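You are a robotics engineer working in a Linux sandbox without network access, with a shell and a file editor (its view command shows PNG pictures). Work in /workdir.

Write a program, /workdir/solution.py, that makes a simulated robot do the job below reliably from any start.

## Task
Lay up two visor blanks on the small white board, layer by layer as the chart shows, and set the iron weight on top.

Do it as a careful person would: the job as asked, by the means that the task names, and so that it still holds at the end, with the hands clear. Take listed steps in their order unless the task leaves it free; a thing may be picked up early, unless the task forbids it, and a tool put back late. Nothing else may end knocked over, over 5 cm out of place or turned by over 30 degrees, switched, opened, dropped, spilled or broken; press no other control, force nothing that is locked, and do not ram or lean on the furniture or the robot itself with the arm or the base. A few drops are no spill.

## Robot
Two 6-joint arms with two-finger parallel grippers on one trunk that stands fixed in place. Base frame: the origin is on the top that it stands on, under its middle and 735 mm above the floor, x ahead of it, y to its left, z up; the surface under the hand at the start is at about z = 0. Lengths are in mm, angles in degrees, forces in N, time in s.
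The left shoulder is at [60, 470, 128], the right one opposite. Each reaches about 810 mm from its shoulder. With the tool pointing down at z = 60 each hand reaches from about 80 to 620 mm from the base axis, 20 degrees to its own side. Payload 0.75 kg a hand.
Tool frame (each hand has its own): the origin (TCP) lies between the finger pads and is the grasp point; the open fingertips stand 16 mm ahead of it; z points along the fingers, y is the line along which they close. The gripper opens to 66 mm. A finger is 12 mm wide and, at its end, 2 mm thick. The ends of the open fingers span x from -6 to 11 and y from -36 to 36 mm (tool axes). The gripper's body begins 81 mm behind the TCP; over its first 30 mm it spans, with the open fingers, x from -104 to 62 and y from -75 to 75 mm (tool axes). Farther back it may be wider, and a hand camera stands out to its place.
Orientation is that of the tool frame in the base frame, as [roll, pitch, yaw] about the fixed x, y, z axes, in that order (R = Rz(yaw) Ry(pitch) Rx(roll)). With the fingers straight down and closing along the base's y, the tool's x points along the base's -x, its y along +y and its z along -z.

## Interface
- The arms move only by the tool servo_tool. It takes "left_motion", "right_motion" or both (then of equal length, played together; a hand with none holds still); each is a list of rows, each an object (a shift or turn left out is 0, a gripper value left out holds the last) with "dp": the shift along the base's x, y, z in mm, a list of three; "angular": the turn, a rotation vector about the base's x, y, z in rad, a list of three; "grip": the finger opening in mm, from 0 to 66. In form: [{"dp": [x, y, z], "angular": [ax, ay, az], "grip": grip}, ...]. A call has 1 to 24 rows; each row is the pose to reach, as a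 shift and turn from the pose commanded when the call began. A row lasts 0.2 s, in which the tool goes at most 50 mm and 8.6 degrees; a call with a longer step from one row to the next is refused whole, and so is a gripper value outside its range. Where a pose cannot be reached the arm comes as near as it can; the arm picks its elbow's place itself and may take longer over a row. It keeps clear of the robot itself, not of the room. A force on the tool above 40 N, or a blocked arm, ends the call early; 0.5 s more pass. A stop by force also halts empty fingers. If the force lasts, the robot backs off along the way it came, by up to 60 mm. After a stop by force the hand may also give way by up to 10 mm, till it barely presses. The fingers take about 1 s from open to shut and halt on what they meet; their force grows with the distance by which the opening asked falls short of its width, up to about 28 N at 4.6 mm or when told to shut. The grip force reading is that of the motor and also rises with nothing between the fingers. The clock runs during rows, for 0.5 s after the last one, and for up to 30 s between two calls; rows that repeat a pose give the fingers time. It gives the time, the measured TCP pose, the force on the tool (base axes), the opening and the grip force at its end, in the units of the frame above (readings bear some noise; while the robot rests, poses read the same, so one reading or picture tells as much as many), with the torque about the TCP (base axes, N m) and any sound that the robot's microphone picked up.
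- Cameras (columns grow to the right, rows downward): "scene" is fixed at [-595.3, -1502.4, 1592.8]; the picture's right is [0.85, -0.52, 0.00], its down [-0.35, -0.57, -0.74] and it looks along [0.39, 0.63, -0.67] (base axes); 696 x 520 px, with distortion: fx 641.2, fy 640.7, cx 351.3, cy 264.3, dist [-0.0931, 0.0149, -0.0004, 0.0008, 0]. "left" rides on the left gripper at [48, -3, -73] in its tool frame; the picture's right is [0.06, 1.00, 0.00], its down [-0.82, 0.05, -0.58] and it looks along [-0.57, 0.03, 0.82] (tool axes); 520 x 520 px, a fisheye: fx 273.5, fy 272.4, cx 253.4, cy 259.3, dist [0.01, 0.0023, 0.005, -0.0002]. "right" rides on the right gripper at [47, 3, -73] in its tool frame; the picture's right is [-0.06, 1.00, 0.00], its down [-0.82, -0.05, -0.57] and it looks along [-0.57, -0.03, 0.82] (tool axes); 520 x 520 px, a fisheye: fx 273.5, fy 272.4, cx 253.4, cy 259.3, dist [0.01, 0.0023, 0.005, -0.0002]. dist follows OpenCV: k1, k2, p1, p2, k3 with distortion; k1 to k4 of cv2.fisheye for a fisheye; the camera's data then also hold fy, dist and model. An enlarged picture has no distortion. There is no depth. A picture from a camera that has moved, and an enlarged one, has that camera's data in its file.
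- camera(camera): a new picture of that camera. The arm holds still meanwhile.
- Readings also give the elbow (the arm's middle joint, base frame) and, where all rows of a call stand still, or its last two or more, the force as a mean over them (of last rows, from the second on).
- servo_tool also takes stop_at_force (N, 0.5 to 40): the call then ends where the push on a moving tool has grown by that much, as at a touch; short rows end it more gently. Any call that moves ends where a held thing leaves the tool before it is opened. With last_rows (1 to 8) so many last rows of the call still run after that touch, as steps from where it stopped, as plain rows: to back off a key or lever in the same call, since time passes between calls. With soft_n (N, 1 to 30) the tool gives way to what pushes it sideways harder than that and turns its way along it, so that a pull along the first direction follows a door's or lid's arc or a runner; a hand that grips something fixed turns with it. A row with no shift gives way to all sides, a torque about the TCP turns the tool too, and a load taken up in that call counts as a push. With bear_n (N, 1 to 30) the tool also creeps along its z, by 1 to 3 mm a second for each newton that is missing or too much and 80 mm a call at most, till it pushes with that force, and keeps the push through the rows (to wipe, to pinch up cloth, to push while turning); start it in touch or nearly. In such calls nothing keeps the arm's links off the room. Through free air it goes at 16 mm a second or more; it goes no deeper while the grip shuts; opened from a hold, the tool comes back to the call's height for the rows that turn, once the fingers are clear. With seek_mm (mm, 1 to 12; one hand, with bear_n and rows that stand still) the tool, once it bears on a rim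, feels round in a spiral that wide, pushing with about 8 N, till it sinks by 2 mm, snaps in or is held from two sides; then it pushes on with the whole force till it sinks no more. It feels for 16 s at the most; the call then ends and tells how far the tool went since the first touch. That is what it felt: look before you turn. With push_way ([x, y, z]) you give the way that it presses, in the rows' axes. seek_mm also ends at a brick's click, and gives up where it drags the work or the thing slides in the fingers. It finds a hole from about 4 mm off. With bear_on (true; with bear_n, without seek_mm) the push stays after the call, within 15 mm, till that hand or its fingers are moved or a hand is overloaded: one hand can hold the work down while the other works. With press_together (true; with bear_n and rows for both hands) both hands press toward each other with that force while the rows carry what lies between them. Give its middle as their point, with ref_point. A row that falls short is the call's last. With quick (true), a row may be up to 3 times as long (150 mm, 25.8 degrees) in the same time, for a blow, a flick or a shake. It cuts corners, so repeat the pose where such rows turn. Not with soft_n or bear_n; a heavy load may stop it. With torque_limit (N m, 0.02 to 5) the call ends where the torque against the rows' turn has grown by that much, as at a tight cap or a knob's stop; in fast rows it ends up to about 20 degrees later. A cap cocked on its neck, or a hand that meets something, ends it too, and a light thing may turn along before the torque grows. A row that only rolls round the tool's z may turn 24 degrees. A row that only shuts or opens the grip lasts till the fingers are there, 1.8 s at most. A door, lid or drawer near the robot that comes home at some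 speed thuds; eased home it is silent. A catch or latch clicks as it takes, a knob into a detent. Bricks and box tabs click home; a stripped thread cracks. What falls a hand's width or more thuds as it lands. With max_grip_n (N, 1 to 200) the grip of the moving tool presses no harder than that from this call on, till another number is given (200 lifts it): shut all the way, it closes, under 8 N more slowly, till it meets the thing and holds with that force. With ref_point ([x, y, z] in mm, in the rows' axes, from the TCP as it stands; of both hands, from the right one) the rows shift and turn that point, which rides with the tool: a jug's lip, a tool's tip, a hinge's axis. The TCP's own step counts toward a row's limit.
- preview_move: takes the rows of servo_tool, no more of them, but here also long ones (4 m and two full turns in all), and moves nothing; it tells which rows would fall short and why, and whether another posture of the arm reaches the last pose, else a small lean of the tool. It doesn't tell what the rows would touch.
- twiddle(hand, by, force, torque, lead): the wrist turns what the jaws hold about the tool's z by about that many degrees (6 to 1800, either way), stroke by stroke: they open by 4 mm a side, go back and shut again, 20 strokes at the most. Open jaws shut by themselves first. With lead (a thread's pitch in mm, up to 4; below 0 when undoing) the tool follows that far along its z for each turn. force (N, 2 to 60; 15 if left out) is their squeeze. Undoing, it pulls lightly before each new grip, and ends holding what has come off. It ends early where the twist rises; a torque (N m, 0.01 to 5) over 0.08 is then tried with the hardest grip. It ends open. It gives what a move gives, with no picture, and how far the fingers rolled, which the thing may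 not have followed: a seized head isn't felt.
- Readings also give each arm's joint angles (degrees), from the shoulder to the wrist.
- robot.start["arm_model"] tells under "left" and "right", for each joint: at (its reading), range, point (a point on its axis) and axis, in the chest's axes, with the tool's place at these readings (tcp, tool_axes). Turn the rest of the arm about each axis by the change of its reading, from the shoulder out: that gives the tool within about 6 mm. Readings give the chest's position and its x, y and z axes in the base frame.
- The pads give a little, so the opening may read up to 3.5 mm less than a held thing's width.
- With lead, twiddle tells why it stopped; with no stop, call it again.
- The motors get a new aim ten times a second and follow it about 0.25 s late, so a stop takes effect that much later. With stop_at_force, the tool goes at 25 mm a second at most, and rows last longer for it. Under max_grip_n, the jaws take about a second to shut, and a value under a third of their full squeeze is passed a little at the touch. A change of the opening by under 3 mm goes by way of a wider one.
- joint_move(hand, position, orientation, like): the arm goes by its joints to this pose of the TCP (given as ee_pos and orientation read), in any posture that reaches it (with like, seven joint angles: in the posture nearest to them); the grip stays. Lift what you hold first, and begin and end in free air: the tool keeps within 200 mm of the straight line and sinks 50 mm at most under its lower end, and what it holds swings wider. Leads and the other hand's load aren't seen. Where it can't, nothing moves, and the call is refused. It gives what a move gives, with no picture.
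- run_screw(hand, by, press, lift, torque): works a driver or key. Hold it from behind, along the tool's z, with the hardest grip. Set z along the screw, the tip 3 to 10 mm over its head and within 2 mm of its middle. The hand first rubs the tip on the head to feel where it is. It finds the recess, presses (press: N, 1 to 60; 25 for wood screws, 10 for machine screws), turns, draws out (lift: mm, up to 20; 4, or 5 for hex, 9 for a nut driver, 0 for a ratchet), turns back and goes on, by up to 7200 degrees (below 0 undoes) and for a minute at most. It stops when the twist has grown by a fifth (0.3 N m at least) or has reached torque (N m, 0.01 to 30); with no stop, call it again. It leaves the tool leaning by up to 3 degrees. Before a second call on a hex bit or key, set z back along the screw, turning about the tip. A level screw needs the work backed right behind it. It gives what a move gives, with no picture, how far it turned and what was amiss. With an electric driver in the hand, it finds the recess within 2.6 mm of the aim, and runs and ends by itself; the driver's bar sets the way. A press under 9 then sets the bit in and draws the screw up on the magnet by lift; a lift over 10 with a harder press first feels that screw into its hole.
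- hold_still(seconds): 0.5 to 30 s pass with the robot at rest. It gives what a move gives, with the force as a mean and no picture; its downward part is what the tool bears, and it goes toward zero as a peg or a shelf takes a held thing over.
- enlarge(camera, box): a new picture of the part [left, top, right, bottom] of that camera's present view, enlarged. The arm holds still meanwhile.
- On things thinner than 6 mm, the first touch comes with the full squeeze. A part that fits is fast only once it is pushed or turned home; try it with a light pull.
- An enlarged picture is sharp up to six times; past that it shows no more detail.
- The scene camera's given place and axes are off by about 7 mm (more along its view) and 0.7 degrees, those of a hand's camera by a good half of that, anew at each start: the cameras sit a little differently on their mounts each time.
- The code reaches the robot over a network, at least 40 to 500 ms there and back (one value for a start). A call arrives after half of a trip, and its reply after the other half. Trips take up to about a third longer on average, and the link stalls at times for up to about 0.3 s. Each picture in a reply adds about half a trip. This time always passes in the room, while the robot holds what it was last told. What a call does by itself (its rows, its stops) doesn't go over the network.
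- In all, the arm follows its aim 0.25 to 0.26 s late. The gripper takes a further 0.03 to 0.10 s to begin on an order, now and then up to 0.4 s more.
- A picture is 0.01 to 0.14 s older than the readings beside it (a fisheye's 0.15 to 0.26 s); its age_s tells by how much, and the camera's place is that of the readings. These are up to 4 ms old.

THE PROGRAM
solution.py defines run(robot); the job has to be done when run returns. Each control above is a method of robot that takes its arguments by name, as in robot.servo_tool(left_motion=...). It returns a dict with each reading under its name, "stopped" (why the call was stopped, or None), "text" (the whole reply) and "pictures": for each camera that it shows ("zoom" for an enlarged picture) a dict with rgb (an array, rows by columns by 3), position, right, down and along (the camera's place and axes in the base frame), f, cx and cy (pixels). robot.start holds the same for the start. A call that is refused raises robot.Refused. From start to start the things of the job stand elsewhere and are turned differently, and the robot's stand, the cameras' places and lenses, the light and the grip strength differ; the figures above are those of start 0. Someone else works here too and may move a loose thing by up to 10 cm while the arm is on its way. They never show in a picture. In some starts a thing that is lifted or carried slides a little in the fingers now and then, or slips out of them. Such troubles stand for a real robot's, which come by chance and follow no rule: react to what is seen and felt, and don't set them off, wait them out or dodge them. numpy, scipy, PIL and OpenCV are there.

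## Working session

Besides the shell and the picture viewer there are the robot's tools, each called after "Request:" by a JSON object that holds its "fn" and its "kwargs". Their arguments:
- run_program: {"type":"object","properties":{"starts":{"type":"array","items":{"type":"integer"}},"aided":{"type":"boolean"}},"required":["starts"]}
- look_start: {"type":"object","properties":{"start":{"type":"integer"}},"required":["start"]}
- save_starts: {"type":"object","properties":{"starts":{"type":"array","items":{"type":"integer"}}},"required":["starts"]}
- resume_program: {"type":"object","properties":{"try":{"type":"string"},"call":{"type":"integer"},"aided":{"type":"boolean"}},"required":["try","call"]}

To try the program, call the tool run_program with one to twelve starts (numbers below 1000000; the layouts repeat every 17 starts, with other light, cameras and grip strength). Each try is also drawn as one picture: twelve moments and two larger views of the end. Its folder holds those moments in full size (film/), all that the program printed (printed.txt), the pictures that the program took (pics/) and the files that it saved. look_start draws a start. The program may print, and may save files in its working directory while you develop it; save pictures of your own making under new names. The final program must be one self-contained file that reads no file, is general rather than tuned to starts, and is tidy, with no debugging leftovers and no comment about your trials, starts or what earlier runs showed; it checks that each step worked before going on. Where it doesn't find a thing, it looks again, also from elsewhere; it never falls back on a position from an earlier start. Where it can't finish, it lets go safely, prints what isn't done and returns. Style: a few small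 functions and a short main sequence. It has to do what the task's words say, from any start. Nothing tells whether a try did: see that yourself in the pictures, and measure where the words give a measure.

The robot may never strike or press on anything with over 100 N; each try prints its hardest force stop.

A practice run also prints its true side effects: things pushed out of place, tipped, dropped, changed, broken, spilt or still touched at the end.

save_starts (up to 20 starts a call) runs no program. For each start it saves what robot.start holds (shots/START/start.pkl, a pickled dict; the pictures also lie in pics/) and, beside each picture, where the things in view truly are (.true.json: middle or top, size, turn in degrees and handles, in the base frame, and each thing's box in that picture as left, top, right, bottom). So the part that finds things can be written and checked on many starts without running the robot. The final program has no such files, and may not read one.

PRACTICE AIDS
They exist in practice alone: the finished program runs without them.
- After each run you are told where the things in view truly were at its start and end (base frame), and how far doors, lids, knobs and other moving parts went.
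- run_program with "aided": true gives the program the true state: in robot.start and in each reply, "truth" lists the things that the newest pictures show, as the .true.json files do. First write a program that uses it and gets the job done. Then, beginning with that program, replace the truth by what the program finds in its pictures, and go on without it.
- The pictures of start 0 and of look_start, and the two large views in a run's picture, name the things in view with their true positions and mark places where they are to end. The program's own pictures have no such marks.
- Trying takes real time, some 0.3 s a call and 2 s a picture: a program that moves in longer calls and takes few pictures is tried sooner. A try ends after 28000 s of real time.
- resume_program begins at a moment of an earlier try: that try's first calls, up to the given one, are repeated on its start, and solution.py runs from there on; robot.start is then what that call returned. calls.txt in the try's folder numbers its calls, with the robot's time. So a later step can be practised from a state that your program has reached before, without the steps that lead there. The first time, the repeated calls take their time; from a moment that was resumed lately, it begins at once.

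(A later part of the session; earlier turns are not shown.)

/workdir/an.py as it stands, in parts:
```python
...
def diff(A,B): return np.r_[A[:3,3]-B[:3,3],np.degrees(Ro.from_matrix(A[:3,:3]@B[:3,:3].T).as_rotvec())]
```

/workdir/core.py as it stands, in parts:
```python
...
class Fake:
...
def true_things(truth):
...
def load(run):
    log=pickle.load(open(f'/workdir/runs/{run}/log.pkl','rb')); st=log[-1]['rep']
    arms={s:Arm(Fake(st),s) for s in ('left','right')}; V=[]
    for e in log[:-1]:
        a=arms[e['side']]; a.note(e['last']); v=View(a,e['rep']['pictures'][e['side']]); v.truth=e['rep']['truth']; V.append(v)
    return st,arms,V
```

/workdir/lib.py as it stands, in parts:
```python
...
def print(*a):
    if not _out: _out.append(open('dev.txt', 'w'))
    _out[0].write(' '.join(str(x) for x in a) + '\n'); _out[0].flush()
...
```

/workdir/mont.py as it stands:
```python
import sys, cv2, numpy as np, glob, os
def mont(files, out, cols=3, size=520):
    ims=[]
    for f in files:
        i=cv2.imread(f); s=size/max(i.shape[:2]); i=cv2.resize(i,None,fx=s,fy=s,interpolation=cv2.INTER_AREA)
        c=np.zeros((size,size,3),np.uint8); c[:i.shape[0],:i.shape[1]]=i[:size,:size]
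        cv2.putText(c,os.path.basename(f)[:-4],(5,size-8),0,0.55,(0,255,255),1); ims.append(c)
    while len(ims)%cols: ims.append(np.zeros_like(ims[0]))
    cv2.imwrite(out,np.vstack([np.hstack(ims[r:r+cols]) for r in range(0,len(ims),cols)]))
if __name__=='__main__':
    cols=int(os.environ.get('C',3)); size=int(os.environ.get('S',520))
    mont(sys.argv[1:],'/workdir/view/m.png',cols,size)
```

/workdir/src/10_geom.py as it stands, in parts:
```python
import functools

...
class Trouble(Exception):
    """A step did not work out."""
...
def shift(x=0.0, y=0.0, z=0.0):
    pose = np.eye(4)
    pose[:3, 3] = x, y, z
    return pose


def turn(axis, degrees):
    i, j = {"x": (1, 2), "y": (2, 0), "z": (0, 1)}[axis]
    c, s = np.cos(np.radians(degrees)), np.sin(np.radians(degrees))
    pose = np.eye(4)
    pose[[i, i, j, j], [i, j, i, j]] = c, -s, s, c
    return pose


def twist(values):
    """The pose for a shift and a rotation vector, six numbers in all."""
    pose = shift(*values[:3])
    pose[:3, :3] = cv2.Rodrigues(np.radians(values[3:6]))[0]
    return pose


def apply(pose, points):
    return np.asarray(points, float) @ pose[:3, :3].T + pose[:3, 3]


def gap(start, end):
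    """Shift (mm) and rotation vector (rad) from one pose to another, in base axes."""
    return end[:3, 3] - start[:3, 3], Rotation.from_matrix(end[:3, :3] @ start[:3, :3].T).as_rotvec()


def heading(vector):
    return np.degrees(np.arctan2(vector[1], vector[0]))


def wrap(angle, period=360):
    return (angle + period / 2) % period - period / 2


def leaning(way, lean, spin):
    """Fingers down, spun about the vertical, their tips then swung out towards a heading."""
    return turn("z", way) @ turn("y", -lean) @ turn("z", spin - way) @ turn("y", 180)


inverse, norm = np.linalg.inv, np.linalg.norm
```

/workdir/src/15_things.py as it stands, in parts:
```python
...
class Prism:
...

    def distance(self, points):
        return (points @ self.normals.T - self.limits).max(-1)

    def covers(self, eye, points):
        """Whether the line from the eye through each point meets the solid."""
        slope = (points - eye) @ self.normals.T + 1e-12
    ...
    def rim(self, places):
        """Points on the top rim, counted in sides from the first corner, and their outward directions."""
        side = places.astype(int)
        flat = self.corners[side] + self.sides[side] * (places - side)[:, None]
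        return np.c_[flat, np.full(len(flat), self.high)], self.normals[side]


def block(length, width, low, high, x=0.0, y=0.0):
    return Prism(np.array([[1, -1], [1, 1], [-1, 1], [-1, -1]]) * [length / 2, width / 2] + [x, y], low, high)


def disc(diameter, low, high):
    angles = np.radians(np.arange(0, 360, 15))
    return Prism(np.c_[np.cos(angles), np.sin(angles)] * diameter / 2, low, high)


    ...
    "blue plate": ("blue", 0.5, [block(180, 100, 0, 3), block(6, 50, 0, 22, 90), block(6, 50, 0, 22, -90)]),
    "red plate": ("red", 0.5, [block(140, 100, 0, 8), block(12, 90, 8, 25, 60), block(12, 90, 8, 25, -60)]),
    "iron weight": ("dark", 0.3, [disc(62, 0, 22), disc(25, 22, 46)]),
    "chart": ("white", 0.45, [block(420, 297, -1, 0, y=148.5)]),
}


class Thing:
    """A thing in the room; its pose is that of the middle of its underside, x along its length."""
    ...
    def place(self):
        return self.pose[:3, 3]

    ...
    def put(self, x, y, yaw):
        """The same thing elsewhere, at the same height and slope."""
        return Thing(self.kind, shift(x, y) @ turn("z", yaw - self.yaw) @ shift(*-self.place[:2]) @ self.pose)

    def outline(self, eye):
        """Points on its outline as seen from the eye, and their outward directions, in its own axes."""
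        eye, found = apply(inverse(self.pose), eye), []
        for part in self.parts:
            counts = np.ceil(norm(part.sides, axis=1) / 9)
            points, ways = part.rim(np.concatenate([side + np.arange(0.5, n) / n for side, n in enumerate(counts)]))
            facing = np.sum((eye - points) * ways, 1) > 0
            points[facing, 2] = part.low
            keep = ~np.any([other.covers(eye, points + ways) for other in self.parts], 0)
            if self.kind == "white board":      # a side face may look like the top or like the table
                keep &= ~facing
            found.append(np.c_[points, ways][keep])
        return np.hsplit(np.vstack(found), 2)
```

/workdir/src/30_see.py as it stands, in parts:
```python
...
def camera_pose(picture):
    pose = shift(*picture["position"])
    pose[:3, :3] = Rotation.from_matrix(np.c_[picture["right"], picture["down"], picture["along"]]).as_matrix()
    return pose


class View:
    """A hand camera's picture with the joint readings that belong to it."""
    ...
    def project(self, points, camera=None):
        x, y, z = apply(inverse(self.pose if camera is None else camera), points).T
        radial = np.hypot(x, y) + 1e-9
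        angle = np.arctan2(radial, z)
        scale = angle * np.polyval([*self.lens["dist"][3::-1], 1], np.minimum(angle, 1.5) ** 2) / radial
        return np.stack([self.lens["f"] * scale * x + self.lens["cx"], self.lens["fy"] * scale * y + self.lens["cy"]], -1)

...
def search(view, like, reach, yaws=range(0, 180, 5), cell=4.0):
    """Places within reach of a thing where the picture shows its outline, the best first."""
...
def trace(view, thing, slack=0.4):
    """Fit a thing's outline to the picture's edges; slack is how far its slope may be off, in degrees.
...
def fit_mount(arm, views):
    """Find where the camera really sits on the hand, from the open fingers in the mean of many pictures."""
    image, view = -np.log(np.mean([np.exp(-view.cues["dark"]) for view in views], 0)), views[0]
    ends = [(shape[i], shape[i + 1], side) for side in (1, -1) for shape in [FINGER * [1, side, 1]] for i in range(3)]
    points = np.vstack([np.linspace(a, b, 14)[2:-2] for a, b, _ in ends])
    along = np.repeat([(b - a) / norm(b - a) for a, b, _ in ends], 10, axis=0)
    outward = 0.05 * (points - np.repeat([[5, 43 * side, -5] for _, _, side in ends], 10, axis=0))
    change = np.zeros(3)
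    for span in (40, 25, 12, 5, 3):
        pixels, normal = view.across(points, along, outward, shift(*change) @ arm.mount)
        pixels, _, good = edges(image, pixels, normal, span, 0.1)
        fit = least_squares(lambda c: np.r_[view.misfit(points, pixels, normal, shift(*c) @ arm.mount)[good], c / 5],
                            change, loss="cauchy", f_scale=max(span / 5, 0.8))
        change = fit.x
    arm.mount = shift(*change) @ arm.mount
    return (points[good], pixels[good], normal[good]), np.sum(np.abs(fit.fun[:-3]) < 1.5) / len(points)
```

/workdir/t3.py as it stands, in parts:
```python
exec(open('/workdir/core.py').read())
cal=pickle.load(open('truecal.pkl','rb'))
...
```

View /workdir/view/m.png

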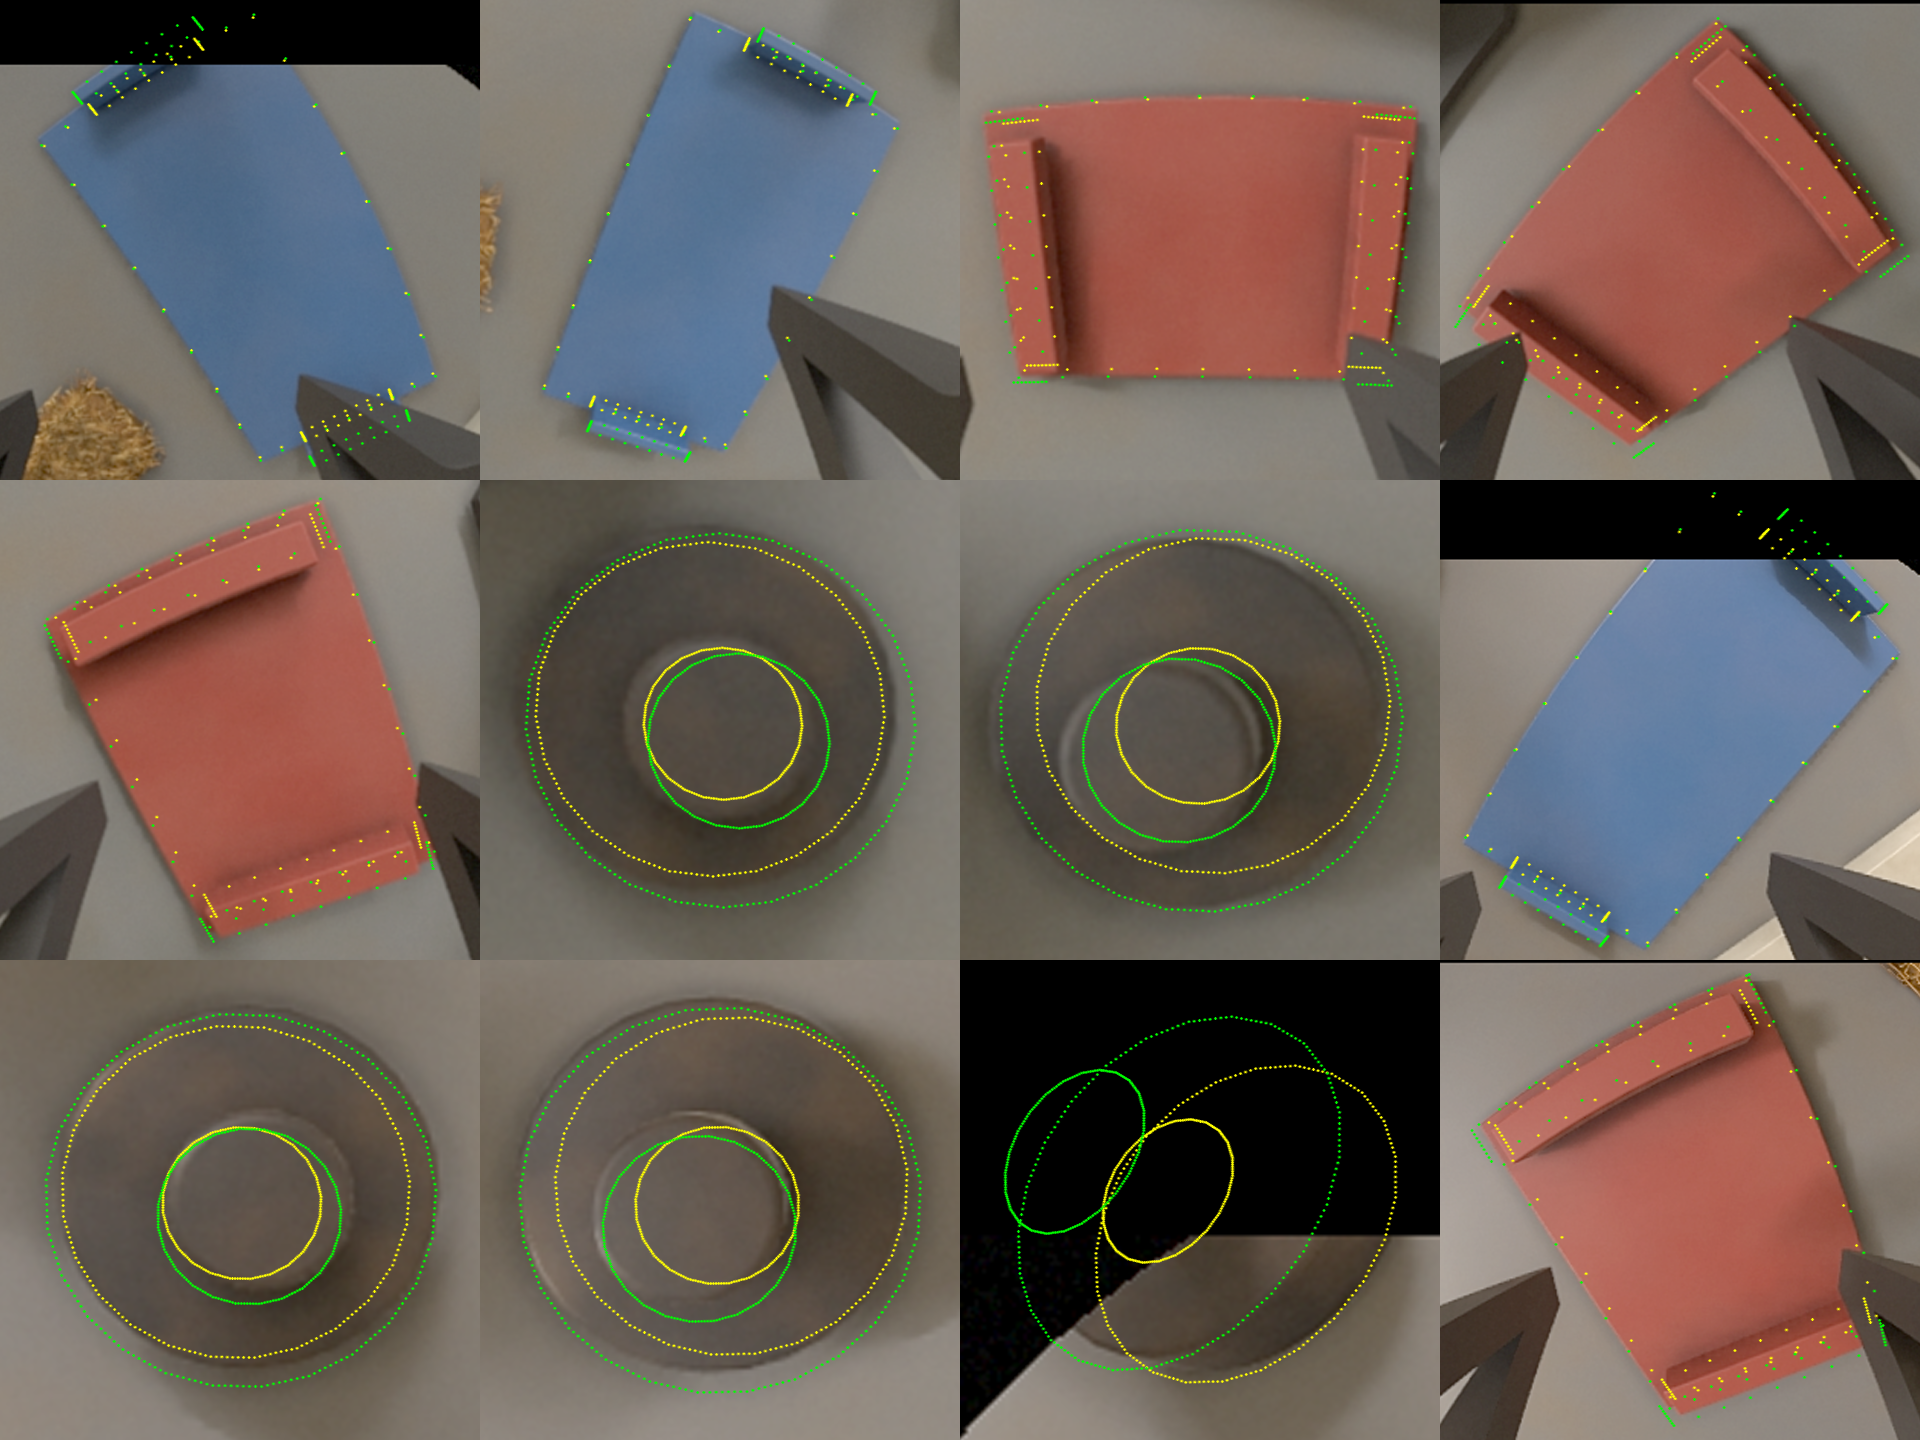

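```bash
cd /workdir && python3 - <<'E'
s=open('src/15_things.py').read()
s=s.replace('block(12, 90, 8, 25, 60), block(12, 90, 8, 25, -60)','block(12, 80, 8, 25, 58), block(12, 80, 8, 25, -58)').replace('disc(62, 0, 22), disc(25, 22, 46)','disc(62, 0, 20), disc(26, 20, 46)')
s=s.replace('''    "chart": ("white", 0.45, [block(420, 297, -1, 0, y=148.5)]),
''','''    "chart": ("white", 0.45, [block(420, 297, -1, 0, y=148.5)]),
    "post": (None, 0, [disc(100, 0, 600)]),
    "arm base": (None, 0, [disc(205, 0, 25), disc(140, 0, 100)]),
    "wall": (None, 0, [block(3000, 500, 0, 1000, y=250)]),
''')
s=s.replace('''    def outline(self, eye):''','''    def distance(self, points):
        own = apply(inverse(self.pose), points)
        return np.min([part.distance(own) for part in self.parts], 0)

    def outline(self, eye):''')
open('src/15_things.py','w').write(s)
E
cat > src/20_arm.py <<'E'


# ---------------------------------------------------------------- the arms

JOINTS = [0, 1, 3, 4, 5, 6]                     # the six real ones among the seven readings
LOWEST = np.array([-120, -90, 12, -160, 14, -165])
HIGHEST = np.array([120, 64, 168, 160, 120, 165])
UPPER_ARM, FOREARM, WRIST = np.array([60.0, 0.0, 300.0]), 300.0, 199.7
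PARKED = np.array([5.0, -45.0, 110.0, 0.0, 100.0, 0.0])
OPEN = 66.0
# balls (x, y, z, radius in tool axes) that enclose the hand, and one shut finger
HAND = np.array([[0, y, -96, 23] for y in (-52, -26, 0, 26, 52)]
                + [[48, 0, -78, 24], [-45, 0, -100, 28], [-80, 0, -95, 28], [0, 0, -145, 42], [0, 0, -200, 42]], float)
DIGIT = np.array([[3, 7, -2, 8], [0, 14, -22, 15], [-3, 20, -55, 22]], float)


class Arm:
    """One arm. Its poses and joint angles are the true ones: readings plus calibrated offsets."""

    def __init__(self, robot, side, room):
        self.robot, self.side, self.room, self.sign = robot, side, room, 1 if side == "right" else -1
        self.shoulder = np.add(robot.start["arm_model"][side]["point"][1], robot.start["chest position"])
        self.offset, self.other = np.zeros(6), None
        self.note(robot.start)
        self.aim = self.reading.copy()          # what the motors were last told
        self.mount = inverse(self.pose) @ camera_pose(robot.start["pictures"][side])
        self.load = np.zeros((0, 4))            # balls that stand for a held thing, in tool axes

    def note(self, reply):
        self.reading = np.array(reply[self.side + "_joint angles"])[JOINTS]
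        self.width = reply[self.side + "_grip_width"]

    @property
    def q(self):
        return self.reading + self.offset

    @property
    def pose(self):
        return self.tool(self.q)

    def elbow(self, q):
        return shift(*self.shoulder) @ turn("z", self.sign * q[0]) @ turn("y", q[1]) @ shift(*UPPER_ARM) @ turn("y", q[2])

    def tool(self, q):
        wrist = turn("z", self.sign * q[3]) @ turn("y", q[4]) @ turn("z", self.sign * q[5])
        return self.elbow(q) @ shift(z=FOREARM) @ wrist @ shift(z=WRIST)

    def joints(self, pose):
        """Joint angles for a tool pose, or None where it is out of reach."""
        to_wrist = apply(pose, [0, 0, -WRIST]) - self.shoulder
        far, upper = norm(to_wrist), norm(UPPER_ARM)
        if not 120 < far < upper + FOREARM - 8:
            return None
        kink = np.arctan2(UPPER_ARM[0], UPPER_ARM[2])
        bend = np.arccos((far ** 2 - upper ** 2 - FOREARM ** 2) / (2 * upper * FOREARM)) + kink
        dip = np.arccos(to_wrist[2] / far) - np.arccos((far ** 2 + upper ** 2 - FOREARM ** 2) / (2 * upper * far)) - kink
        q = [self.sign * heading(to_wrist), np.degrees(dip), np.degrees(bend)]
        rest = self.elbow(q)[:3, :3].T @ pose[:3, :3]
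        q = np.r_[q, self.sign * heading(rest[:, 2]), np.degrees(np.arccos(np.clip(rest[2, 2], -1, 1))),
                  self.sign * heading([-rest[2, 0], rest[2, 1]])]
        return q if np.all((LOWEST < q) & (q < HIGHEST)) else None

    def balls(self, q, width, working=False):
        """Middles and radii of balls round the forearm, the hand and, unless they are at work, its fingers and load."""
        digit = DIGIT[2 if working else 0:] + [0, width / 2, 0, 0]
        hand = np.vstack([HAND, digit, digit * [1, -1, 1, 1], self.load[:0 if working else None]])
        forearm = apply(self.elbow(q), np.outer(np.linspace(0, FOREARM, 7), [0, 0, 1]))
        return np.vstack([apply(self.tool(q), hand[:, :3]), forearm]), np.r_[hand[:, 3], np.full(7, 42)]

    def clearance(self, postures, width, working=False):
        """How near the arm comes to the table, the things and the other arm in each of these postures."""
        middles, radii = (np.array(part) for part in zip(*(self.balls(q, width, working) for q in postures)))
        others, sizes = self.other.balls(self.other.q, self.other.width)
        gaps = [middles[..., 2], (norm(middles[..., None, :] - others, axis=-1) - sizes - 20).min(-1)]
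        return (np.min(gaps + [thing.distance(middles) for thing in self.room], 0) - radii).min(1)

    def rate(self, poses, width, working=False):
        """The cost of taking these poses in turn: near a joint's end or an obstacle it is high."""
        postures = [self.joints(pose) for pose in poses]
        if any(q is None for q in postures) or np.abs(np.diff(postures, axis=0)).max(initial=0) > 60:
            return np.inf
        spare = np.minimum(postures - LOWEST, HIGHEST - postures).min()
        room = self.clearance(postures, width, working).min()
        return np.inf if room < 4 else 2 * max(12 - spare, 0) + 2 * max(22 - room, 0)

    def play(self, aims, grip=None, **options):
        """Send motor aims as rows; returns why the robot stopped, or None."""
        for first in range(0, len(aims), 24):
            batch, start = aims[first:first + 24], self.tool(self.aim)
            rows = [dict(zip(("dp", "angular"), (part.tolist() for part in gap(start, self.tool(q))))) for q in batch]
            if grip is not None:
                for row, width in zip(rows, np.broadcast_to(grip, len(aims))[first:]):
                    row["grip"] = float(width)
            reply = self.robot.servo_tool(**{self.side + "_motion": rows}, **options)
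            self.note(reply)
            self.aim = np.array(batch[-1])
            if reply["stopped"] or "out of reach" in reply["text"]:
                self.aim = self.reading.copy()
                return reply["stopped"] or "out of reach"
        return None

    def steps(self, start, end, pace):
        """Postures from one to another by the joints, easing in and out, about pace mm apart."""
        poses = [self.tool(q) for q in np.linspace(start, end, 7)]
        moves = [gap(a, b) for a, b in zip(poses, poses[1:])]
        length = 6 * max(max(norm(move), 5.5 * np.degrees(norm(spin))) for move, spin in moves)
        part = np.linspace(0, 1, int(1.25 * max(length, 3 * np.abs(end - start).max()) / pace) + 3)[1:]
        return start + np.outer(0.5 * part + 0.5 * (3 - 2 * part) * part ** 2, end - start)

    def travel(self, goal, pace=40.0, grip=None):
        """Go through free air to a posture, by a detour where the direct way is not clear."""
        width, dice = max(self.width, grip or 0), np.random.default_rng(0)
        needed = min(30, self.clearance([self.q, goal], width).min() - 2)
        for spread in np.linspace(0, 45, 300):
            via = (self.q + goal) / 2 + spread * (dice.normal(size=6) * [0.5, 0.7, 0.7, 0, 0.3, 0] - [0, 0.5, 0.2, 0, -0.5, 0])
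            legs = [(self.q, np.clip(via, LOWEST, HIGHEST)), (np.clip(via, LOWEST, HIGHEST), goal)]
            if self.clearance(np.vstack([np.linspace(a, b, 12) for a, b in legs]), width).min() > needed:
                break
        else:
            raise Trouble("the %s arm finds no clear way" % self.side)
        stops = [self.aim] + ([legs[0][1] - self.offset] if spread else []) + [goal - self.offset]
        aims = np.vstack([self.steps(a, b, pace) for a, b in zip(stops, stops[1:])] + [stops[-1]])
        stopped = self.play(aims, grip)
        if stopped:
            raise Trouble("the %s arm was stopped: %s" % (self.side, stopped))

    def look(self):
        return View(self, self.robot.camera(camera=self.side)["pictures"][self.side])

    def look_at(self, target, distance, spin=0, lean=0, way=0):
        """Take a picture of a point, from as near to the wished side and turn as the arm can get."""
        out, choices = heading(target - self.shoulder), []
        for more, swing, farther in itertools.product((0, 12, 25, 40), (0, 45, -45, 90, -90), (0, 60)):
            pose = shift(*target) @ leaning(out, more, out) @ inverse(leaning(0, 0, 0)) @ turn("z", -out) @ leaning(out + way, lean, out + spin + swing)
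            pose = pose @ shift(*-self.mount[:3, 3]) @ shift(z=-distance - farther)
            choices.append((self.rate([pose], OPEN) + more + abs(swing) / 2 + farther / 2, pose))
        cost, pose = min(choices, key=lambda choice: choice[0])
        if cost == np.inf:
            return None
        self.travel(self.joints(pose), grip=OPEN)
        return self.look()
E
sed -i 's/^import functools$/import functools\nimport itertools/' src/10_geom.py
python3 - <<'E'
s=open('/workdir/src/20_arm.py').read()
s=s.replace('''shift(*target) @ leaning(out, more, out) @ inverse(leaning(0, 0, 0)) @ turn("z", -out) @ leaning(out + way, lean, out + spin + swing)''','''shift(*target) @ tipped(out, more) @ tipped(out + way, lean) @ downward(out + spin + swing)''')
open('/workdir/src/20_arm.py','w').write(s)
s=open('/workdir/src/10_geom.py').read()
a=s.index('def leaning'); b=s.index('inverse, norm')
s=s[:a]+'''def downward(spin):
    """Fingers down, the hand's camera facing that heading."""
    return turn("z", spin) @ turn("y", 180)


def tipped(way, lean):
    """The turn that swings downward fingers out towards a heading."""
    return turn("z", way) @ turn("y", -lean) @ turn("z", -way)


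'''+s[b:]
open('/workdir/src/10_geom.py','w').write(s)
s=open('/workdir/core.py').read()
s=s.replace("arms={s:Arm(Fake(st),s) for s in ('left','right')}","arms={s:Arm(Fake(st),s,[]) for s in ('left','right')}")
open('/workdir/core.py','w').write(s)
E
cat > src/40_survey.py <<'E'


# ---------------------------------------------------------------- the survey

NEEDED = {"white board": 1, "sheath": 4, "fibre pad": 4, "blue plate": 1, "red plate": 1, "iron weight": 1, "chart": 1}
CRISP = ("white board", "sheath", "blue plate", "red plate")    # their edges are sharp enough to calibrate on
# where the left hand looks (the right one at the mirror image): x, y, z, distance, spin, lean
SIGHTS = [(400, 230, 0, 340, 30, 0), (400, 430, 0, 330, -40, 0), (220, 470, 0, 300, 10, 0), (190, 250, 0, 330, 60, 0),
          (230, 70, 0, 350, -30, 15), (220, -60, 0, 380, 50, 30), (540, 60, 60, 380, 0, 50), (410, 0, 0, 320, 20, 25)]


def candidates(view, kind):
    """Whatever looks like this kind of thing in a picture."""
    axis, eye = view.arm.tool(view.reading + view.arm.offset)[:3, 2], view.pose[:3, 3]
    middle = shift(*(eye - axis * eye[2] / axis[2])[:2])
    if kind == "chart":
        return search(view, Thing(kind, middle @ turn("x", 63)), 300, range(-130, -49, 4))
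    return search(view, Thing(kind, middle @ shift(z=5 * (kind == "sheath"))), 300, [0] if kind == "iron weight" else range(0, 180, 5))


def gather(views, kinds, slack):
    """The things that the pictures show, each with its sightings (view, matched edges)."""
    seen = {}
    for view, kind in itertools.product(views, kinds):
        for rough in candidates(view, kind):
            same = [thing for thing in seen if thing.kind == kind and norm(thing.place - rough.place) < 45 + 5 * slack]
            if same:
                rough = rough.put(*rough.place[:2], same[0].yaw + wrap(rough.yaw - same[0].yaw, 180))
            fitted, matches, share = trace(view, rough, slack + 4 * (kind == "sheath"))
            if share > (0.65 if kind in CRISP else 0.4):
                seen.setdefault(same[0] if same else rough.put(*fitted.place[:2], fitted.yaw), []).append((view, matches))
    return seen


def adjust(arms, seen, fingers):
    """Fit the joint offsets, the camera mounts and the things' poses to all sightings; returns the share that fits."""
    starts = [(arm.offset, arm.mount) for arm in arms], [thing.pose for thing in seen]
    spread = np.concatenate([[1.2, 1.2, 1.2, 4, 1.2, 4, 4, 4, 4, 0.3, 0.3, 0.3]] * len(arms)
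                            + [[99, 99, 5, 9, 9, 99] if thing.kind == "sheath" else [99, 99, 0, 0, 0, 99] for thing in seen])

    def misfit(free):
        values = np.zeros(len(spread))
        values[spread > 0] = free
        values = iter(values.reshape(-1, 6))
        for arm, (offset, mount) in zip(arms, starts[0]):
            arm.offset, arm.mount = offset + next(values), mount @ twist(next(values))
        for thing, pose in zip(seen, starts[1]):
            thing.pose = pose @ twist(next(values))
        return np.concatenate([view.misfit(apply(thing.pose, points), *rest) for thing in seen for view, (points, *rest) in seen[thing]]
                              + [view.misfit(*matches, view.arm.mount) for view, matches in fingers] + [free / spread[spread > 0]])

    free = np.zeros(np.sum(spread > 0))
    for loss, scale in (("soft_l1", 4), ("cauchy", 1)):
        free = least_squares(misfit, free, loss=loss, f_scale=scale, ftol=1e-3).x
    return np.mean(np.abs(misfit(free)) < 2)
E
cat > t4.py <<'E'
exec(open('/workdir/core.py').read())
def bench(st):
    room=[Thing('post',shift())]; arms=[Arm(Fake(st),s,room) for s in('left','right')]
    arms[0].other,arms[1].other=arms[::-1]
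    room+=[Thing('arm base',shift(*a.shoulder[:2])) for a in arms]
    return room,arms
if __name__=='__main__':
  st=start(0); room,arms=bench(st)
  def travel(s,goal,**k): s.reading=goal-s.offset
  Arm.travel=travel
  Arm.look=lambda s: View(s,st['pictures'][s.side])
  V=[]
  for a in arms:
    a.other.reading=PARKED.copy(); print('park',a.other.pose[:3,3])
    for x,y,z,d,spin,lean in SIGHTS:
        v=a.look_at(np.array([x,-a.sign*y,z]),d,a.sign*spin,lean); V.append(v); print(a.side,a.q,a.pose[:3,3],a.clearance([a.q],66))
  masks=[np.isfinite(v.cue('white')) for v in V]
  for s in range(17):
    T=true_things(start(s)['truth']); out=[]
    for t in T:
        P=apply(t.pose,t.parts[0].rim(np.arange(.5,28)/28*len(t.parts[0].corners))[0]); fr=[]
        for v,m in zip(V,masks):
            p=np.round(v.project(P)).astype(int); ok=(p>=4).all(1)&(p<516).all(1); p=p.clip(0,519)
            near=norm((v.pose[:3,3]+a.tool(v.reading)[:3,2]*0-t.place))<520
            fr.append((ok&m[p[:,1],p[:,0]]).mean()*near)
        fr=np.array(fr); out.append('%s%d/%d'%(t.kind[0],(fr[:8]>.85).sum(),(fr[8:]>.85).sum()))
    room2=[t for t in T if t.kind=='chart']
    cl=min(min(t.distance(a.balls(v.reading,66)[0])-a.balls(v.reading,66)[1]) for v in V for a in [v.arm] for t in room2)
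    print(s,' '.join(out),round(cl))
E
python3 t4.py
```

```text
park [ 213.29 -456.79  316.35]
left [ 38.12  23.16  49.99   0.   106.85 -27.07] [422.08 185.66 267.4 ] [238.14]
left [ 1.71  4.38 78.98 -0.   96.63 35.04] [440.58 458.41 257.4 ] [239.4]
left [  1.9  -28.57 117.23   0.    91.34  -8.03] [269.02 462.88 227.4 ] [126.04]
left [ 67.92 -14.04  99.53   0.    94.51 -51.48] [166.95 206.16 257.4 ] [108.41]
left [62.74 -0.81 82.57  1.1  83.29 25.79] [241.77 108.77 278.85] [147.39]
left [ 79.62  -5.42  90.95  -3.55  64.67 -42.91] [148.39  49.14 282.68] [17.64]
left [ 40.19 -16.06 107.77   0.37  38.3   -0.49] [386.05 193.33 295.52] [243.1]
left [ 55.34  16.11  69.    -0.91  69.91 -17.85] [360.5   40.36 244.09] [219.81]
park [213.29 456.39 316.35]
right [ 38.    22.98  50.28   0.   106.75 -27.24] [ 422.18 -187.24  267.43] [238.68]
right [ 1.8   4.07 79.37 -0.   96.56 35.06] [ 439.02 -458.26  257.43] [239.43]
right [  1.77 -28.82 117.39   0.    91.42  -8.3 ] [ 267.77 -463.78  227.43] [124.64]
right [ 67.64 -14.02  99.5    0.    94.52 -51.81] [ 168.29 -206.99  257.43] [109.88]
right [62.74 -1.05 82.93  1.1  83.17 25.77] [ 241.17 -110.19  278.47] [147.38]
right [ 79.36  -5.43  90.98  -3.4   64.63 -43.21] [149.84 -49.86 282.56] [19.26]
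right [ 40.05 -16.18 108.07   0.58  38.11  -0.76] [ 385.93 -194.6   294.48] [242.47]
right [ 55.21  15.95  69.3   -0.84  69.76 -18.01] [360.93 -41.87 243.68] [220.44]
0 s4/1 s1/0 s3/1 s1/0 f3/6 f5/5 f5/2 f1/2 b0/2 r0/1 i0/1 w1/1 c1/1 161
1 s2/1 s1/0 s2/0 s2/0 f2/5 f5/5 f5/3 f3/3 b1/3 r0/3 i0/1 w1/2 c1/0 138
2 s2/1 s1/0 s2/0 s2/0 f2/5 f5/5 f5/3 f3/3 b2/1 r0/1 i0/1 w1/1 c0/0 131
3 s4/1 s1/0 s3/1 s1/0 f3/6 f5/5 f5/2 f1/2 b1/1 r0/1 i0/2 w2/1 c1/1 162
4 s1/0 s1/0 s1/0 s1/0 f2/1 f2/5 f5/5 f4/3 b3/3 r0/0 i0/2 w1/1 c0/0 127
5 s2/1 s1/0 s2/0 s2/0 f2/5 f5/5 f5/3 f3/3 b1/4 r0/1 i0/2 w2/2 c1/1 132
6 s2/1 s1/0 s2/0 s2/0 f2/5 f5/5 f5/3 f3/3 b2/0 r0/2 i0/0 w1/2 c0/1 131
7 s2/1 s1/0 s2/0 s2/0 f2/5 f5/5 f5/3 f3/3 b1/2 r0/2 i0/1 w1/1 c0/1 123
8 s1/0 s1/0 s1/0 s2/0 f3/4 f3/6 f5/5 f4/3 b2/1 r0/1 i0/2 w2/3 c1/1 135
9 s2/1 s1/0 s2/0 s2/0 f2/5 f5/5 f5/3 f3/3 b1/1 r0/3 i0/1 w1/1 c1/1 168
10 s2/1 s1/0 s2/0 s2/0 f2/5 f5/5 f5/3 f3/3 b2/1 r0/2 i0/1 w1/2 c0/0 135
11 s2/1 s1/0 s2/0 s2/0 f2/5 f5/5 f5/3 f3/3 b3/1 r0/0 i0/2 w1/1 c1/1 162
12 s2/1 s1/0 s2/0 s2/0 f2/5 f5/5 f5/3 f3/3 b1/1 r0/3 i0/0 w1/2 c1/1 160
13 s4/1 s1/0 s3/1 s1/0 f3/6 f5/5 f5/2 f1/2 b1/2 r0/3 i0/2 w2/0 c0/0 133
14 s2/1 s1/0 s2/0 s2/0 f2/5 f5/5 f5/3 f3/3 b2/1 r0/2 i0/1 w1/2 c0/1 124
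15 s2/1 s1/0 s2/0 s2/0 f2/5 f5/5 f5/3 f3/3 b2/1 r0/2 i0/2 w3/2 c0/0 114
16 s2/1 s1/0 s2/0 s2/0 f2/5 f5/5 f5/3 f3/3 b2/1 r0/2 i0/1 w1/1 c0/1 150
```

```bash
cd /workdir && df -h . | tail -1 && head -12 runs/006_start5/calls.txt && ls runs/006_start5/pics | head -12 && cat runs/006_start5/pics/002_right.json | head -c 700; python3 - <<'E'
s=open('/workdir/src/40_survey.py').read()
a=s.index('SIGHTS = '); b=s.index('def candidates')
s=s[:a]+'''SIGHTS = [(400, 250, 0, 390, 30, 0), (400, 430, 0, 390, -30, 0), (190, 470, 0, 370, 10, 0), (170, 250, 0, 390, 60, 0),
          (230, 70, 0, 400, -30, 15), (250, -60, 0, 420, 20, 30), (560, 60, 100, 400, 0, 60), (410, 0, 0, 360, 40, 25)]


'''+s[b:]
s+='''

def photograph(arms, sights):
    """Let one arm after the other look at its sights, and park it."""
    views = []
    for arm in arms:
        arm.other.park()
        views += [arm.look_at(np.array(sight[:3], float), *sight[3:]) for sight in sights(arm)]
    arms[-1].park()
    return [view for view in views if view]


def close_sights(arm, things):
    """Near views, from different sides, of the things that this arm can calibrate itself on."""
    sights = []
    for thing in things:
        if thing.kind == "white board":
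            sights += [(*thing.place, 250, arm.sign * spin, lean, arm.sign * way) for spin, lean, way in ((70, 30, 70), (-70, 30, -70), (0, 0, 0))]
        elif thing.place[1] * arm.sign < 0:
            sights.append((*thing.place, 200, 80 * (-1) ** len(sights), 25, 130 * (-1) ** (len(sights) // 2)))
    return sights


def survey(arms, room):
    """Find all things, and learn from them how far the joints and cameras are off their readings."""
    for dx, dy in ((0, 0), (-50, 80), (50, -80)):
        views = photograph(arms, lambda arm: [(x + dx, -arm.sign * (y + dy), z, far, arm.sign * spin, lean) for x, y, z, far, spin, lean in SIGHTS])
        fingers = [fit_mount(arm, [view for view in views if view.arm is arm]) for arm in arms]
        seen = gather(views, CRISP, 4.0)
        adjust(arms, seen, fingers)
        others = gather(views, [kind for kind in NEEDED if kind not in CRISP], 1.0)
        room[3:] = [thing for thing in others if thing.kind == "chart"]
        views += photograph(arms[::-1], lambda arm: close_sights(arm, seen))
        seen = gather(views, CRISP, 0.7)
        share = adjust(arms, seen, fingers)
        seen.update(gather(views, [kind for kind in NEEDED if kind not in CRISP], 0.5))
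        things = {kind: sorted((thing for thing in seen if thing.kind == kind), key=lambda thing: -len(seen[thing]))[:count]
                  for kind, count in NEEDED.items()}
        if share > 0.85 and all(len(things[kind]) == count for kind, count in NEEDED.items()):
            room[3:] = sum(things.values(), [])
            return things
    raise Trouble("not all things were found")
'''
open('/workdir/src/40_survey.py','w').write(s)
s=open('/workdir/src/30_see.py').read()
s=s.replace("    return (points[good], pixels[good], normal[good]), np.sum(np.abs(fit.fun[:-3]) < 1.5) / len(points)","    return view, (points[good], pixels[good], normal[good])")
open('/workdir/src/30_see.py','w').write(s)
s=open('/workdir/src/20_arm.py').read()
s=s.replace('''    def look(self):''','''    def park(self):
        if np.abs(self.q - PARKED).max() > 8:
            self.travel(PARKED)

    def look(self):''')
s=s.replace("pose = pose @ shift(*-self.mount[:3, 3]) @ shift(z=-distance - farther)","pose = pose @ shift(0.1 * distance, 0, -distance - farther) @ shift(*-self.mount[:3, 3])")
open('/workdir/src/20_arm.py','w').write(s)
E
cat > dev.py <<'E'


# ======== development harness ========
import pickle, time, traceback
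np.set_printoptions(precision=1, suppress=True, linewidth=200)
_out = []
def log(*a):
    if not _out: _out.append(open('dev.txt', 'w'))
    _out[0].write(' '.join(str(x) for x in a) + '\n'); _out[0].flush()
class Recorder:
    def __init__(s, robot):
        s.robot, s.start, s.Refused, s.calls, s.truth = robot, robot.start, robot.Refused, [], robot.start.get('truth')
    def __getattr__(s, name):
        def call(**kw):
            rep = getattr(s.robot, name)(**kw)
            small = dict(rep, pictures={k: {a: b for a, b in p.items() if a != 'rgb'} for k, p in (rep.get('pictures') or {}).items()})
            s.calls.append(dict(name=name, kw=kw, rep=small, aims=[a.aim.copy() for a in s.__dict__.get('arms', [])]))
            if rep.get('truth'): s.truth = rep['truth']
            if rep.get('stopped') or 'out of reach' in rep['text'] or 'leant' in rep['text']: log('   !! call', len(s.calls), rep.get('stopped'), rep['text'][:300])
            return rep
        return call
    def save(s, **more):
        pickle.dump(dict(start=s.start, calls=s.calls, **more), open('rec.pkl', 'wb'))
NAMES={'white board':'small white board','sheath':'sheath piece','fibre pad':'fibre pad','blue plate':'blue parting plate','red plate':'red press plate','iron weight':'iron weight','chart':'layer chart'}
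def true_things(truth):
    out=[]
    for t in truth:
        k={v:k for k,v in NAMES.items()}.get(t['name'])
        if k is None: continue
        if k in('sheath','fibre pad'):
            C=np.array(t.get('own_corners',t['corners'])); c=C.mean(0)
            a=(C[1]-C[0]+C[2]-C[3])/2; b=(C[2]-C[1]+C[3]-C[0])/2
            if norm(a)<norm(b): a,b=b,a
            a/=norm(a); n=np.cross(a,b); n*=np.sign(n[2])/norm(n)
            P=shift(*(c-n*(1 if k=='sheath' else 3))); P[:3,:3]=np.c_[a,np.cross(n,a),n]
        elif k=='chart': P=shift(*t['centre'][:2])@turn('z',t['yaw'])@shift(0,-96)@turn('x',63.2)
        else: P=shift(*t['centre'][:2],t['foot_top_z'][0])@turn('z',t['yaw'])
        out.append(Thing(k,P))
    return out
def compare(things, truth):
    T = true_things(truth); out = []
    for t in things:
        c = [u for u in T if u.kind == t.kind]
        if c:
            u = min(c, key=lambda u: norm(u.place - t.place))
            out.append('%s %s %.1f' % (t.kind[:6], t.place - u.place, wrap(t.yaw - u.yaw, 180)))
    return ' | '.join(out)
def setup(robot):
    room = [Thing('post', shift())]; arms = [Arm(robot, s, room) for s in ('left', 'right')]
    arms[0].other, arms[1].other = arms[::-1]
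    room += [Thing('arm base', shift(*a.shoulder[:2])) for a in arms]
    robot.arms = arms
    return arms, room
E
cat > exp.py <<'E'
def run(robot):
    robot = Recorder(robot); arms, room = setup(robot); t0 = time.process_time()
    try:
        things = survey(arms, room)
        log('cpu', time.process_time() - t0, 'calls', len(robot.calls))
        for a in arms: log(a.side, a.offset, a.mount[:3, 3])
        log(compare(room[3:], robot.start['truth']))
        a = arms[0]
        a.travel(a.joints(shift(330, 250, 120) @ downward(-40)))
        for j in range(6):
            for d in (4, 1, -1, -1, -1, -1, -1, -4):
                a.play([a.aim + np.eye(6)[j] * d])
                log(j, d, np.round(a.aim - a.reading, 2).tolist())
            a.note(robot.hold_still(seconds=3)); log('hold', np.round(a.aim - a.reading, 2).tolist())
            a.play([a.aim + np.eye(6)[j] * 4])
    except Exception:
        log(traceback.format_exc())
    robot.save()
E
cat src/*.py dev.py exp.py > solution.py && python3 -c "import solution"
```

```text
/dev/vda        252G  1.6G   80G   2% /
1 1.9 s servo_tool
2 2.2 s camera
3 4.0 s servo_tool
4 4.4 s camera
5 6.3 s servo_tool
6 6.7 s camera
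7 8.1 s servo_tool
8 8.6 s camera
9 10.7 s servo_tool
10 11.2 s camera
11 16.1 s servo_tool
12 16.4 s camera
000_left.json
000_left.png
000_right.json
000_right.png
000_scene.json
000_scene.png
002_right.json
002_right.png
004_left.json
004_left.png
007_left.json
007_left.png
{"position": [254.7, -294.1, 293.8], "right": [0.0627, 0.998, -0.002], "down": [0.8245, -0.0506, 0.5635], "along": [0.5624, -0.037, -0.8261], "f": 273.5, "cx": 253.4, "cy": 259.3, "fy": 272.4, "dist": [0.01, 0.0023, 0.005, -0.0002], "model": "fisheye", "age_s": 0.238}
```

Request:
{"fn": "run_program", "kwargs": {"starts": [4], "aided": true}}

```text
start 4: the program ran to its end; ended at 267 s after 132 calls; force stops 0; side effects: none; picture: runs/007_start4/film.png
truly, at the start (base frame, mm): sheath piece middle [255.0, 345.0, 7.0], its own corners [[305.0, 276.0, 12.0], [305.0, 415.0, 12.0], [207.0, 416.0, 1.0], [206.0, 274.0, 1.0]], 100% lying open; sheath piece middle [255.0, 515.0, 7.0], its own corners [[305.0, 445.0, 12.0], [304.0, 585.0, 12.0], [205.0, 585.0, 1.0], [204.0, 444.0, 1.0]], 100% lying open; sheath piece middle [395.0, 345.0, 7.0], its own corners [[445.0, 274.0, 12.0], [443.0, 414.0, 12.0], [346.0, 414.0, 1.0], [346.0, 275.0, 1.0]], 100% lying open; sheath piece middle [395.0, 515.0, 7.0], its own corners [[445.0, 445.0, 12.0], [444.0, 584.0, 12.0], [344.0, 586.0, 1.0], [344.0, 445.0, 1.0]], 100% lying open; fibre pad middle [430.0, 210.0, 7.0]; fibre pad middle [430.0, 115.0, 7.0]; fibre pad middle [430.0, 20.0, 7.0]; fibre pad middle [405.0, -76.0, 7.0]; blue parting plate middle [207.0, -114.0, 11.0], turned 127.0 degrees; red press plate middle [375.0, -328.0, 13.0], turned -9.0 degrees; iron weight middle [136.0, -344.0, 23.0], turned 1.0 degrees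; small white board middle [246.0, 180.0, 8.0], turned 178.0 degrees; layer chart middle [600.0, 141.0, 133.0], turned -96.0 degrees
truly, at the end (base frame, mm): sheath piece middle [255.0, 345.0, 7.0], its own corners [[305.0, 276.0, 12.0], [305.0, 415.0, 12.0], [207.0, 416.0, 1.0], [206.0, 274.0, 1.0]], 100% lying open; sheath piece middle [255.0, 515.0, 7.0], its own corners [[305.0, 445.0, 12.0], [304.0, 585.0, 12.0], [205.0, 585.0, 1.0], [204.0, 444.0, 1.0]], 100% lying open; sheath piece middle [395.0, 345.0, 7.0], its own corners [[445.0, 274.0, 12.0], [443.0, 414.0, 12.0], [346.0, 414.0, 1.0], [346.0, 275.0, 1.0]], 100% lying open; sheath piece middle [395.0, 515.0, 7.0], its own corners [[445.0, 445.0, 12.0], [444.0, 584.0, 12.0], [344.0, 586.0, 1.0], [344.0, 445.0, 1.0]], 100% lying open; fibre pad middle [430.0, 210.0, 7.0]; fibre pad middle [430.0, 115.0, 7.0]; fibre pad middle [430.0, 20.0, 7.0]; fibre pad middle [405.0, -76.0, 7.0]; blue parting plate middle [207.0, -114.0, 11.0], turned 127.0 degrees; red press plate middle [375.0, -328.0, 13.0], turned -9.0 degrees; iron weight middle [136.0, -344.0, 23.0], turned 1.0 degrees; small white board middle [246.0, 180.0, 8.0], turned 178.0 degrees; layer chart middle [600.0, 141.0, 133.0], turned -96.0 degrees
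```

```bash
cd /workdir && cat runs/007_start4/dev.txt && C=7 S=280 python3 mont.py $(ls runs/007_start4/pics/*.png | tail -n +4)
```

```text
cpu 39.934228323 calls 71
left [-0.2  0.1  0.1  0.3  0.4  1.4] [ 51.   -7.2 -82.4]
right [-0.8 -0.1 -0.   3.2 -0.4  1. ] [ 48.9   2.3 -76.1]
white  [-0.4  1.7  0. ] 0.3 | sheath [-0.2  2.2 -0.5] 0.1 | sheath [-0.   0.4 -0.2] 0.1 | sheath [-0.3 -0.   0.6] -0.0 | sheath [-1.4  1.1  0.3] 0.1 | fibre  [-1.2  1.1  0. ] -0.6 | fibre  [-0.8  1.5  0. ] -2.7 | fibre  [-0.4  2.1  0. ] -1.4 | fibre  [-1.3  2.9  0. ] -0.7 | blue p [0.2 2.3 0. ] 0.4 | red pl [1.2 3.5 0. ] 0.4 | iron w [-157.5  316.4    0. ] -49.5 | chart [-3.5  2.6  0. ] 0.1
0 4 [0.3, 0.84, -0.58, -0.18, 0.31, -0.09]
0 1 [0.0, 0.84, -0.58, 0.02, 0.31, -0.29]
0 -1 [-0.1, 0.84, -0.58, -0.18, 0.11, 0.11]
0 -1 [-0.3, 0.84, -0.58, -0.18, 0.11, 0.01]
0 -1 [-0.4, 0.84, -0.58, 0.02, 0.11, 0.01]
0 -1 [-0.2, 0.84, -0.58, -0.18, 0.11, 0.01]
0 -1 [-0.4, 0.84, -0.58, -0.08, 0.11, 0.01]
0 -4 [-0.3, 0.84, -0.68, -0.08, 0.11, 0.31]
hold [-0.1, 0.84, -0.68, -0.08, 0.11, 0.31]
1 4 [0.2, 1.24, -0.68, -0.28, 0.11, 0.31]
1 1 [0.1, 1.14, -0.68, -0.08, 0.01, 0.11]
1 -1 [0.1, 0.14, -0.68, -0.08, 0.01, 0.11]
1 -1 [0.1, -0.86, -0.68, -0.08, 0.01, 0.11]
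1 -1 [0.1, -1.16, -0.58, 0.02, 0.01, 0.11]
1 -1 [0.1, -0.96, -0.58, -0.18, 0.01, 0.11]
1 -1 [0.1, -0.96, -0.58, 0.02, 0.01, 0.01]
1 -4 [0.1, -0.96, -0.58, -0.18, 0.01, 0.01]
hold [0.1, -0.76, -0.58, -0.18, 0.01, 0.01]
2 4 [0.1, 1.24, -0.28, -0.18, 0.11, 0.01]
2 1 [0.1, 1.24, -0.38, -0.08, 0.11, 0.01]
2 -1 [0.1, 1.24, -1.28, -0.18, 0.11, 0.01]
2 -1 [0.1, 1.04, -1.18, -0.18, 0.11, 0.01]
2 -1 [0.1, 0.84, -0.88, -0.18, 0.01, 0.01]
2 -1 [0.1, 0.84, -0.98, -0.08, -0.09, -0.09]
2 -1 [0.1, 0.84, -1.18, -0.08, 0.01, -0.09]
2 -4 [0.1, 0.84, -1.18, -0.18, 0.01, -0.09]
hold [0.1, 0.74, -0.88, -0.18, 0.01, -0.09]
3 4 [0.1, 0.74, -0.08, 0.12, 0.01, 0.11]
3 1 [0.1, 0.74, -0.18, 0.22, 0.01, 0.01]
3 -1 [0.1, 0.74, -0.18, -0.28, 0.01, -0.09]
3 -1 [0.1, 0.74, -0.28, -0.48, 0.11, 0.21]
3 -1 [0.1, 0.74, -0.38, -0.08, 0.11, 0.21]
3 -1 [0.1, 0.74, -0.38, -0.38, -0.09, 0.11]
3 -1 [0.1, 0.64, -0.38, -0.58, -0.09, 0.11]
3 -4 [0.0, 0.64, -0.38, -0.68, -0.09, 0.21]
hold [0.0, 0.64, -0.28, -0.38, -0.19, 0.21]
4 4 [0.0, 0.64, -0.28, -0.08, 0.21, 0.11]
4 1 [0.0, 0.64, -0.28, -0.18, 0.11, 0.11]
4 -1 [0.0, 0.64, -0.28, -0.18, -0.19, 0.11]
4 -1 [0.0, 0.64, -0.28, -0.08, -0.29, 0.11]
4 -1 [0.0, 0.64, -0.28, -0.08, -0.19, 0.11]
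4 -1 [0.0, 0.64, -0.38, -0.08, -0.49, 0.11]
4 -1 [0.0, 0.64, -0.38, -0.18, -0.39, 0.21]
4 -4 [0.1, 0.64, -0.38, -0.18, -0.39, 0.21]
hold [0.1, 0.54, -0.38, -0.18, -0.09, 0.21]
5 4 [0.1, 0.54, -0.38, -0.18, 0.01, 0.41]
5 1 [0.0, 0.54, -0.38, -0.08, -0.09, 0.21]
5 -1 [0.0, 0.54, -0.48, -0.18, 0.11, -0.19]
5 -1 [0.0, 0.54, -0.48, -0.08, 0.01, -0.39]
5 -1 [0.0, 0.54, -0.48, -0.28, 0.01, 0.01]
5 -1 [0.0, 0.54, -0.48, -0.18, -0.09, -0.29]
5 -1 [0.0, 0.54, -0.48, -0.18, 0.21, -0.29]
5 -4 [0.0, 0.54, -0.48, -0.08, -0.09, -0.39]
hold [0.1, 0.54, -0.58, -0.08, 0.01, 0.01]
```

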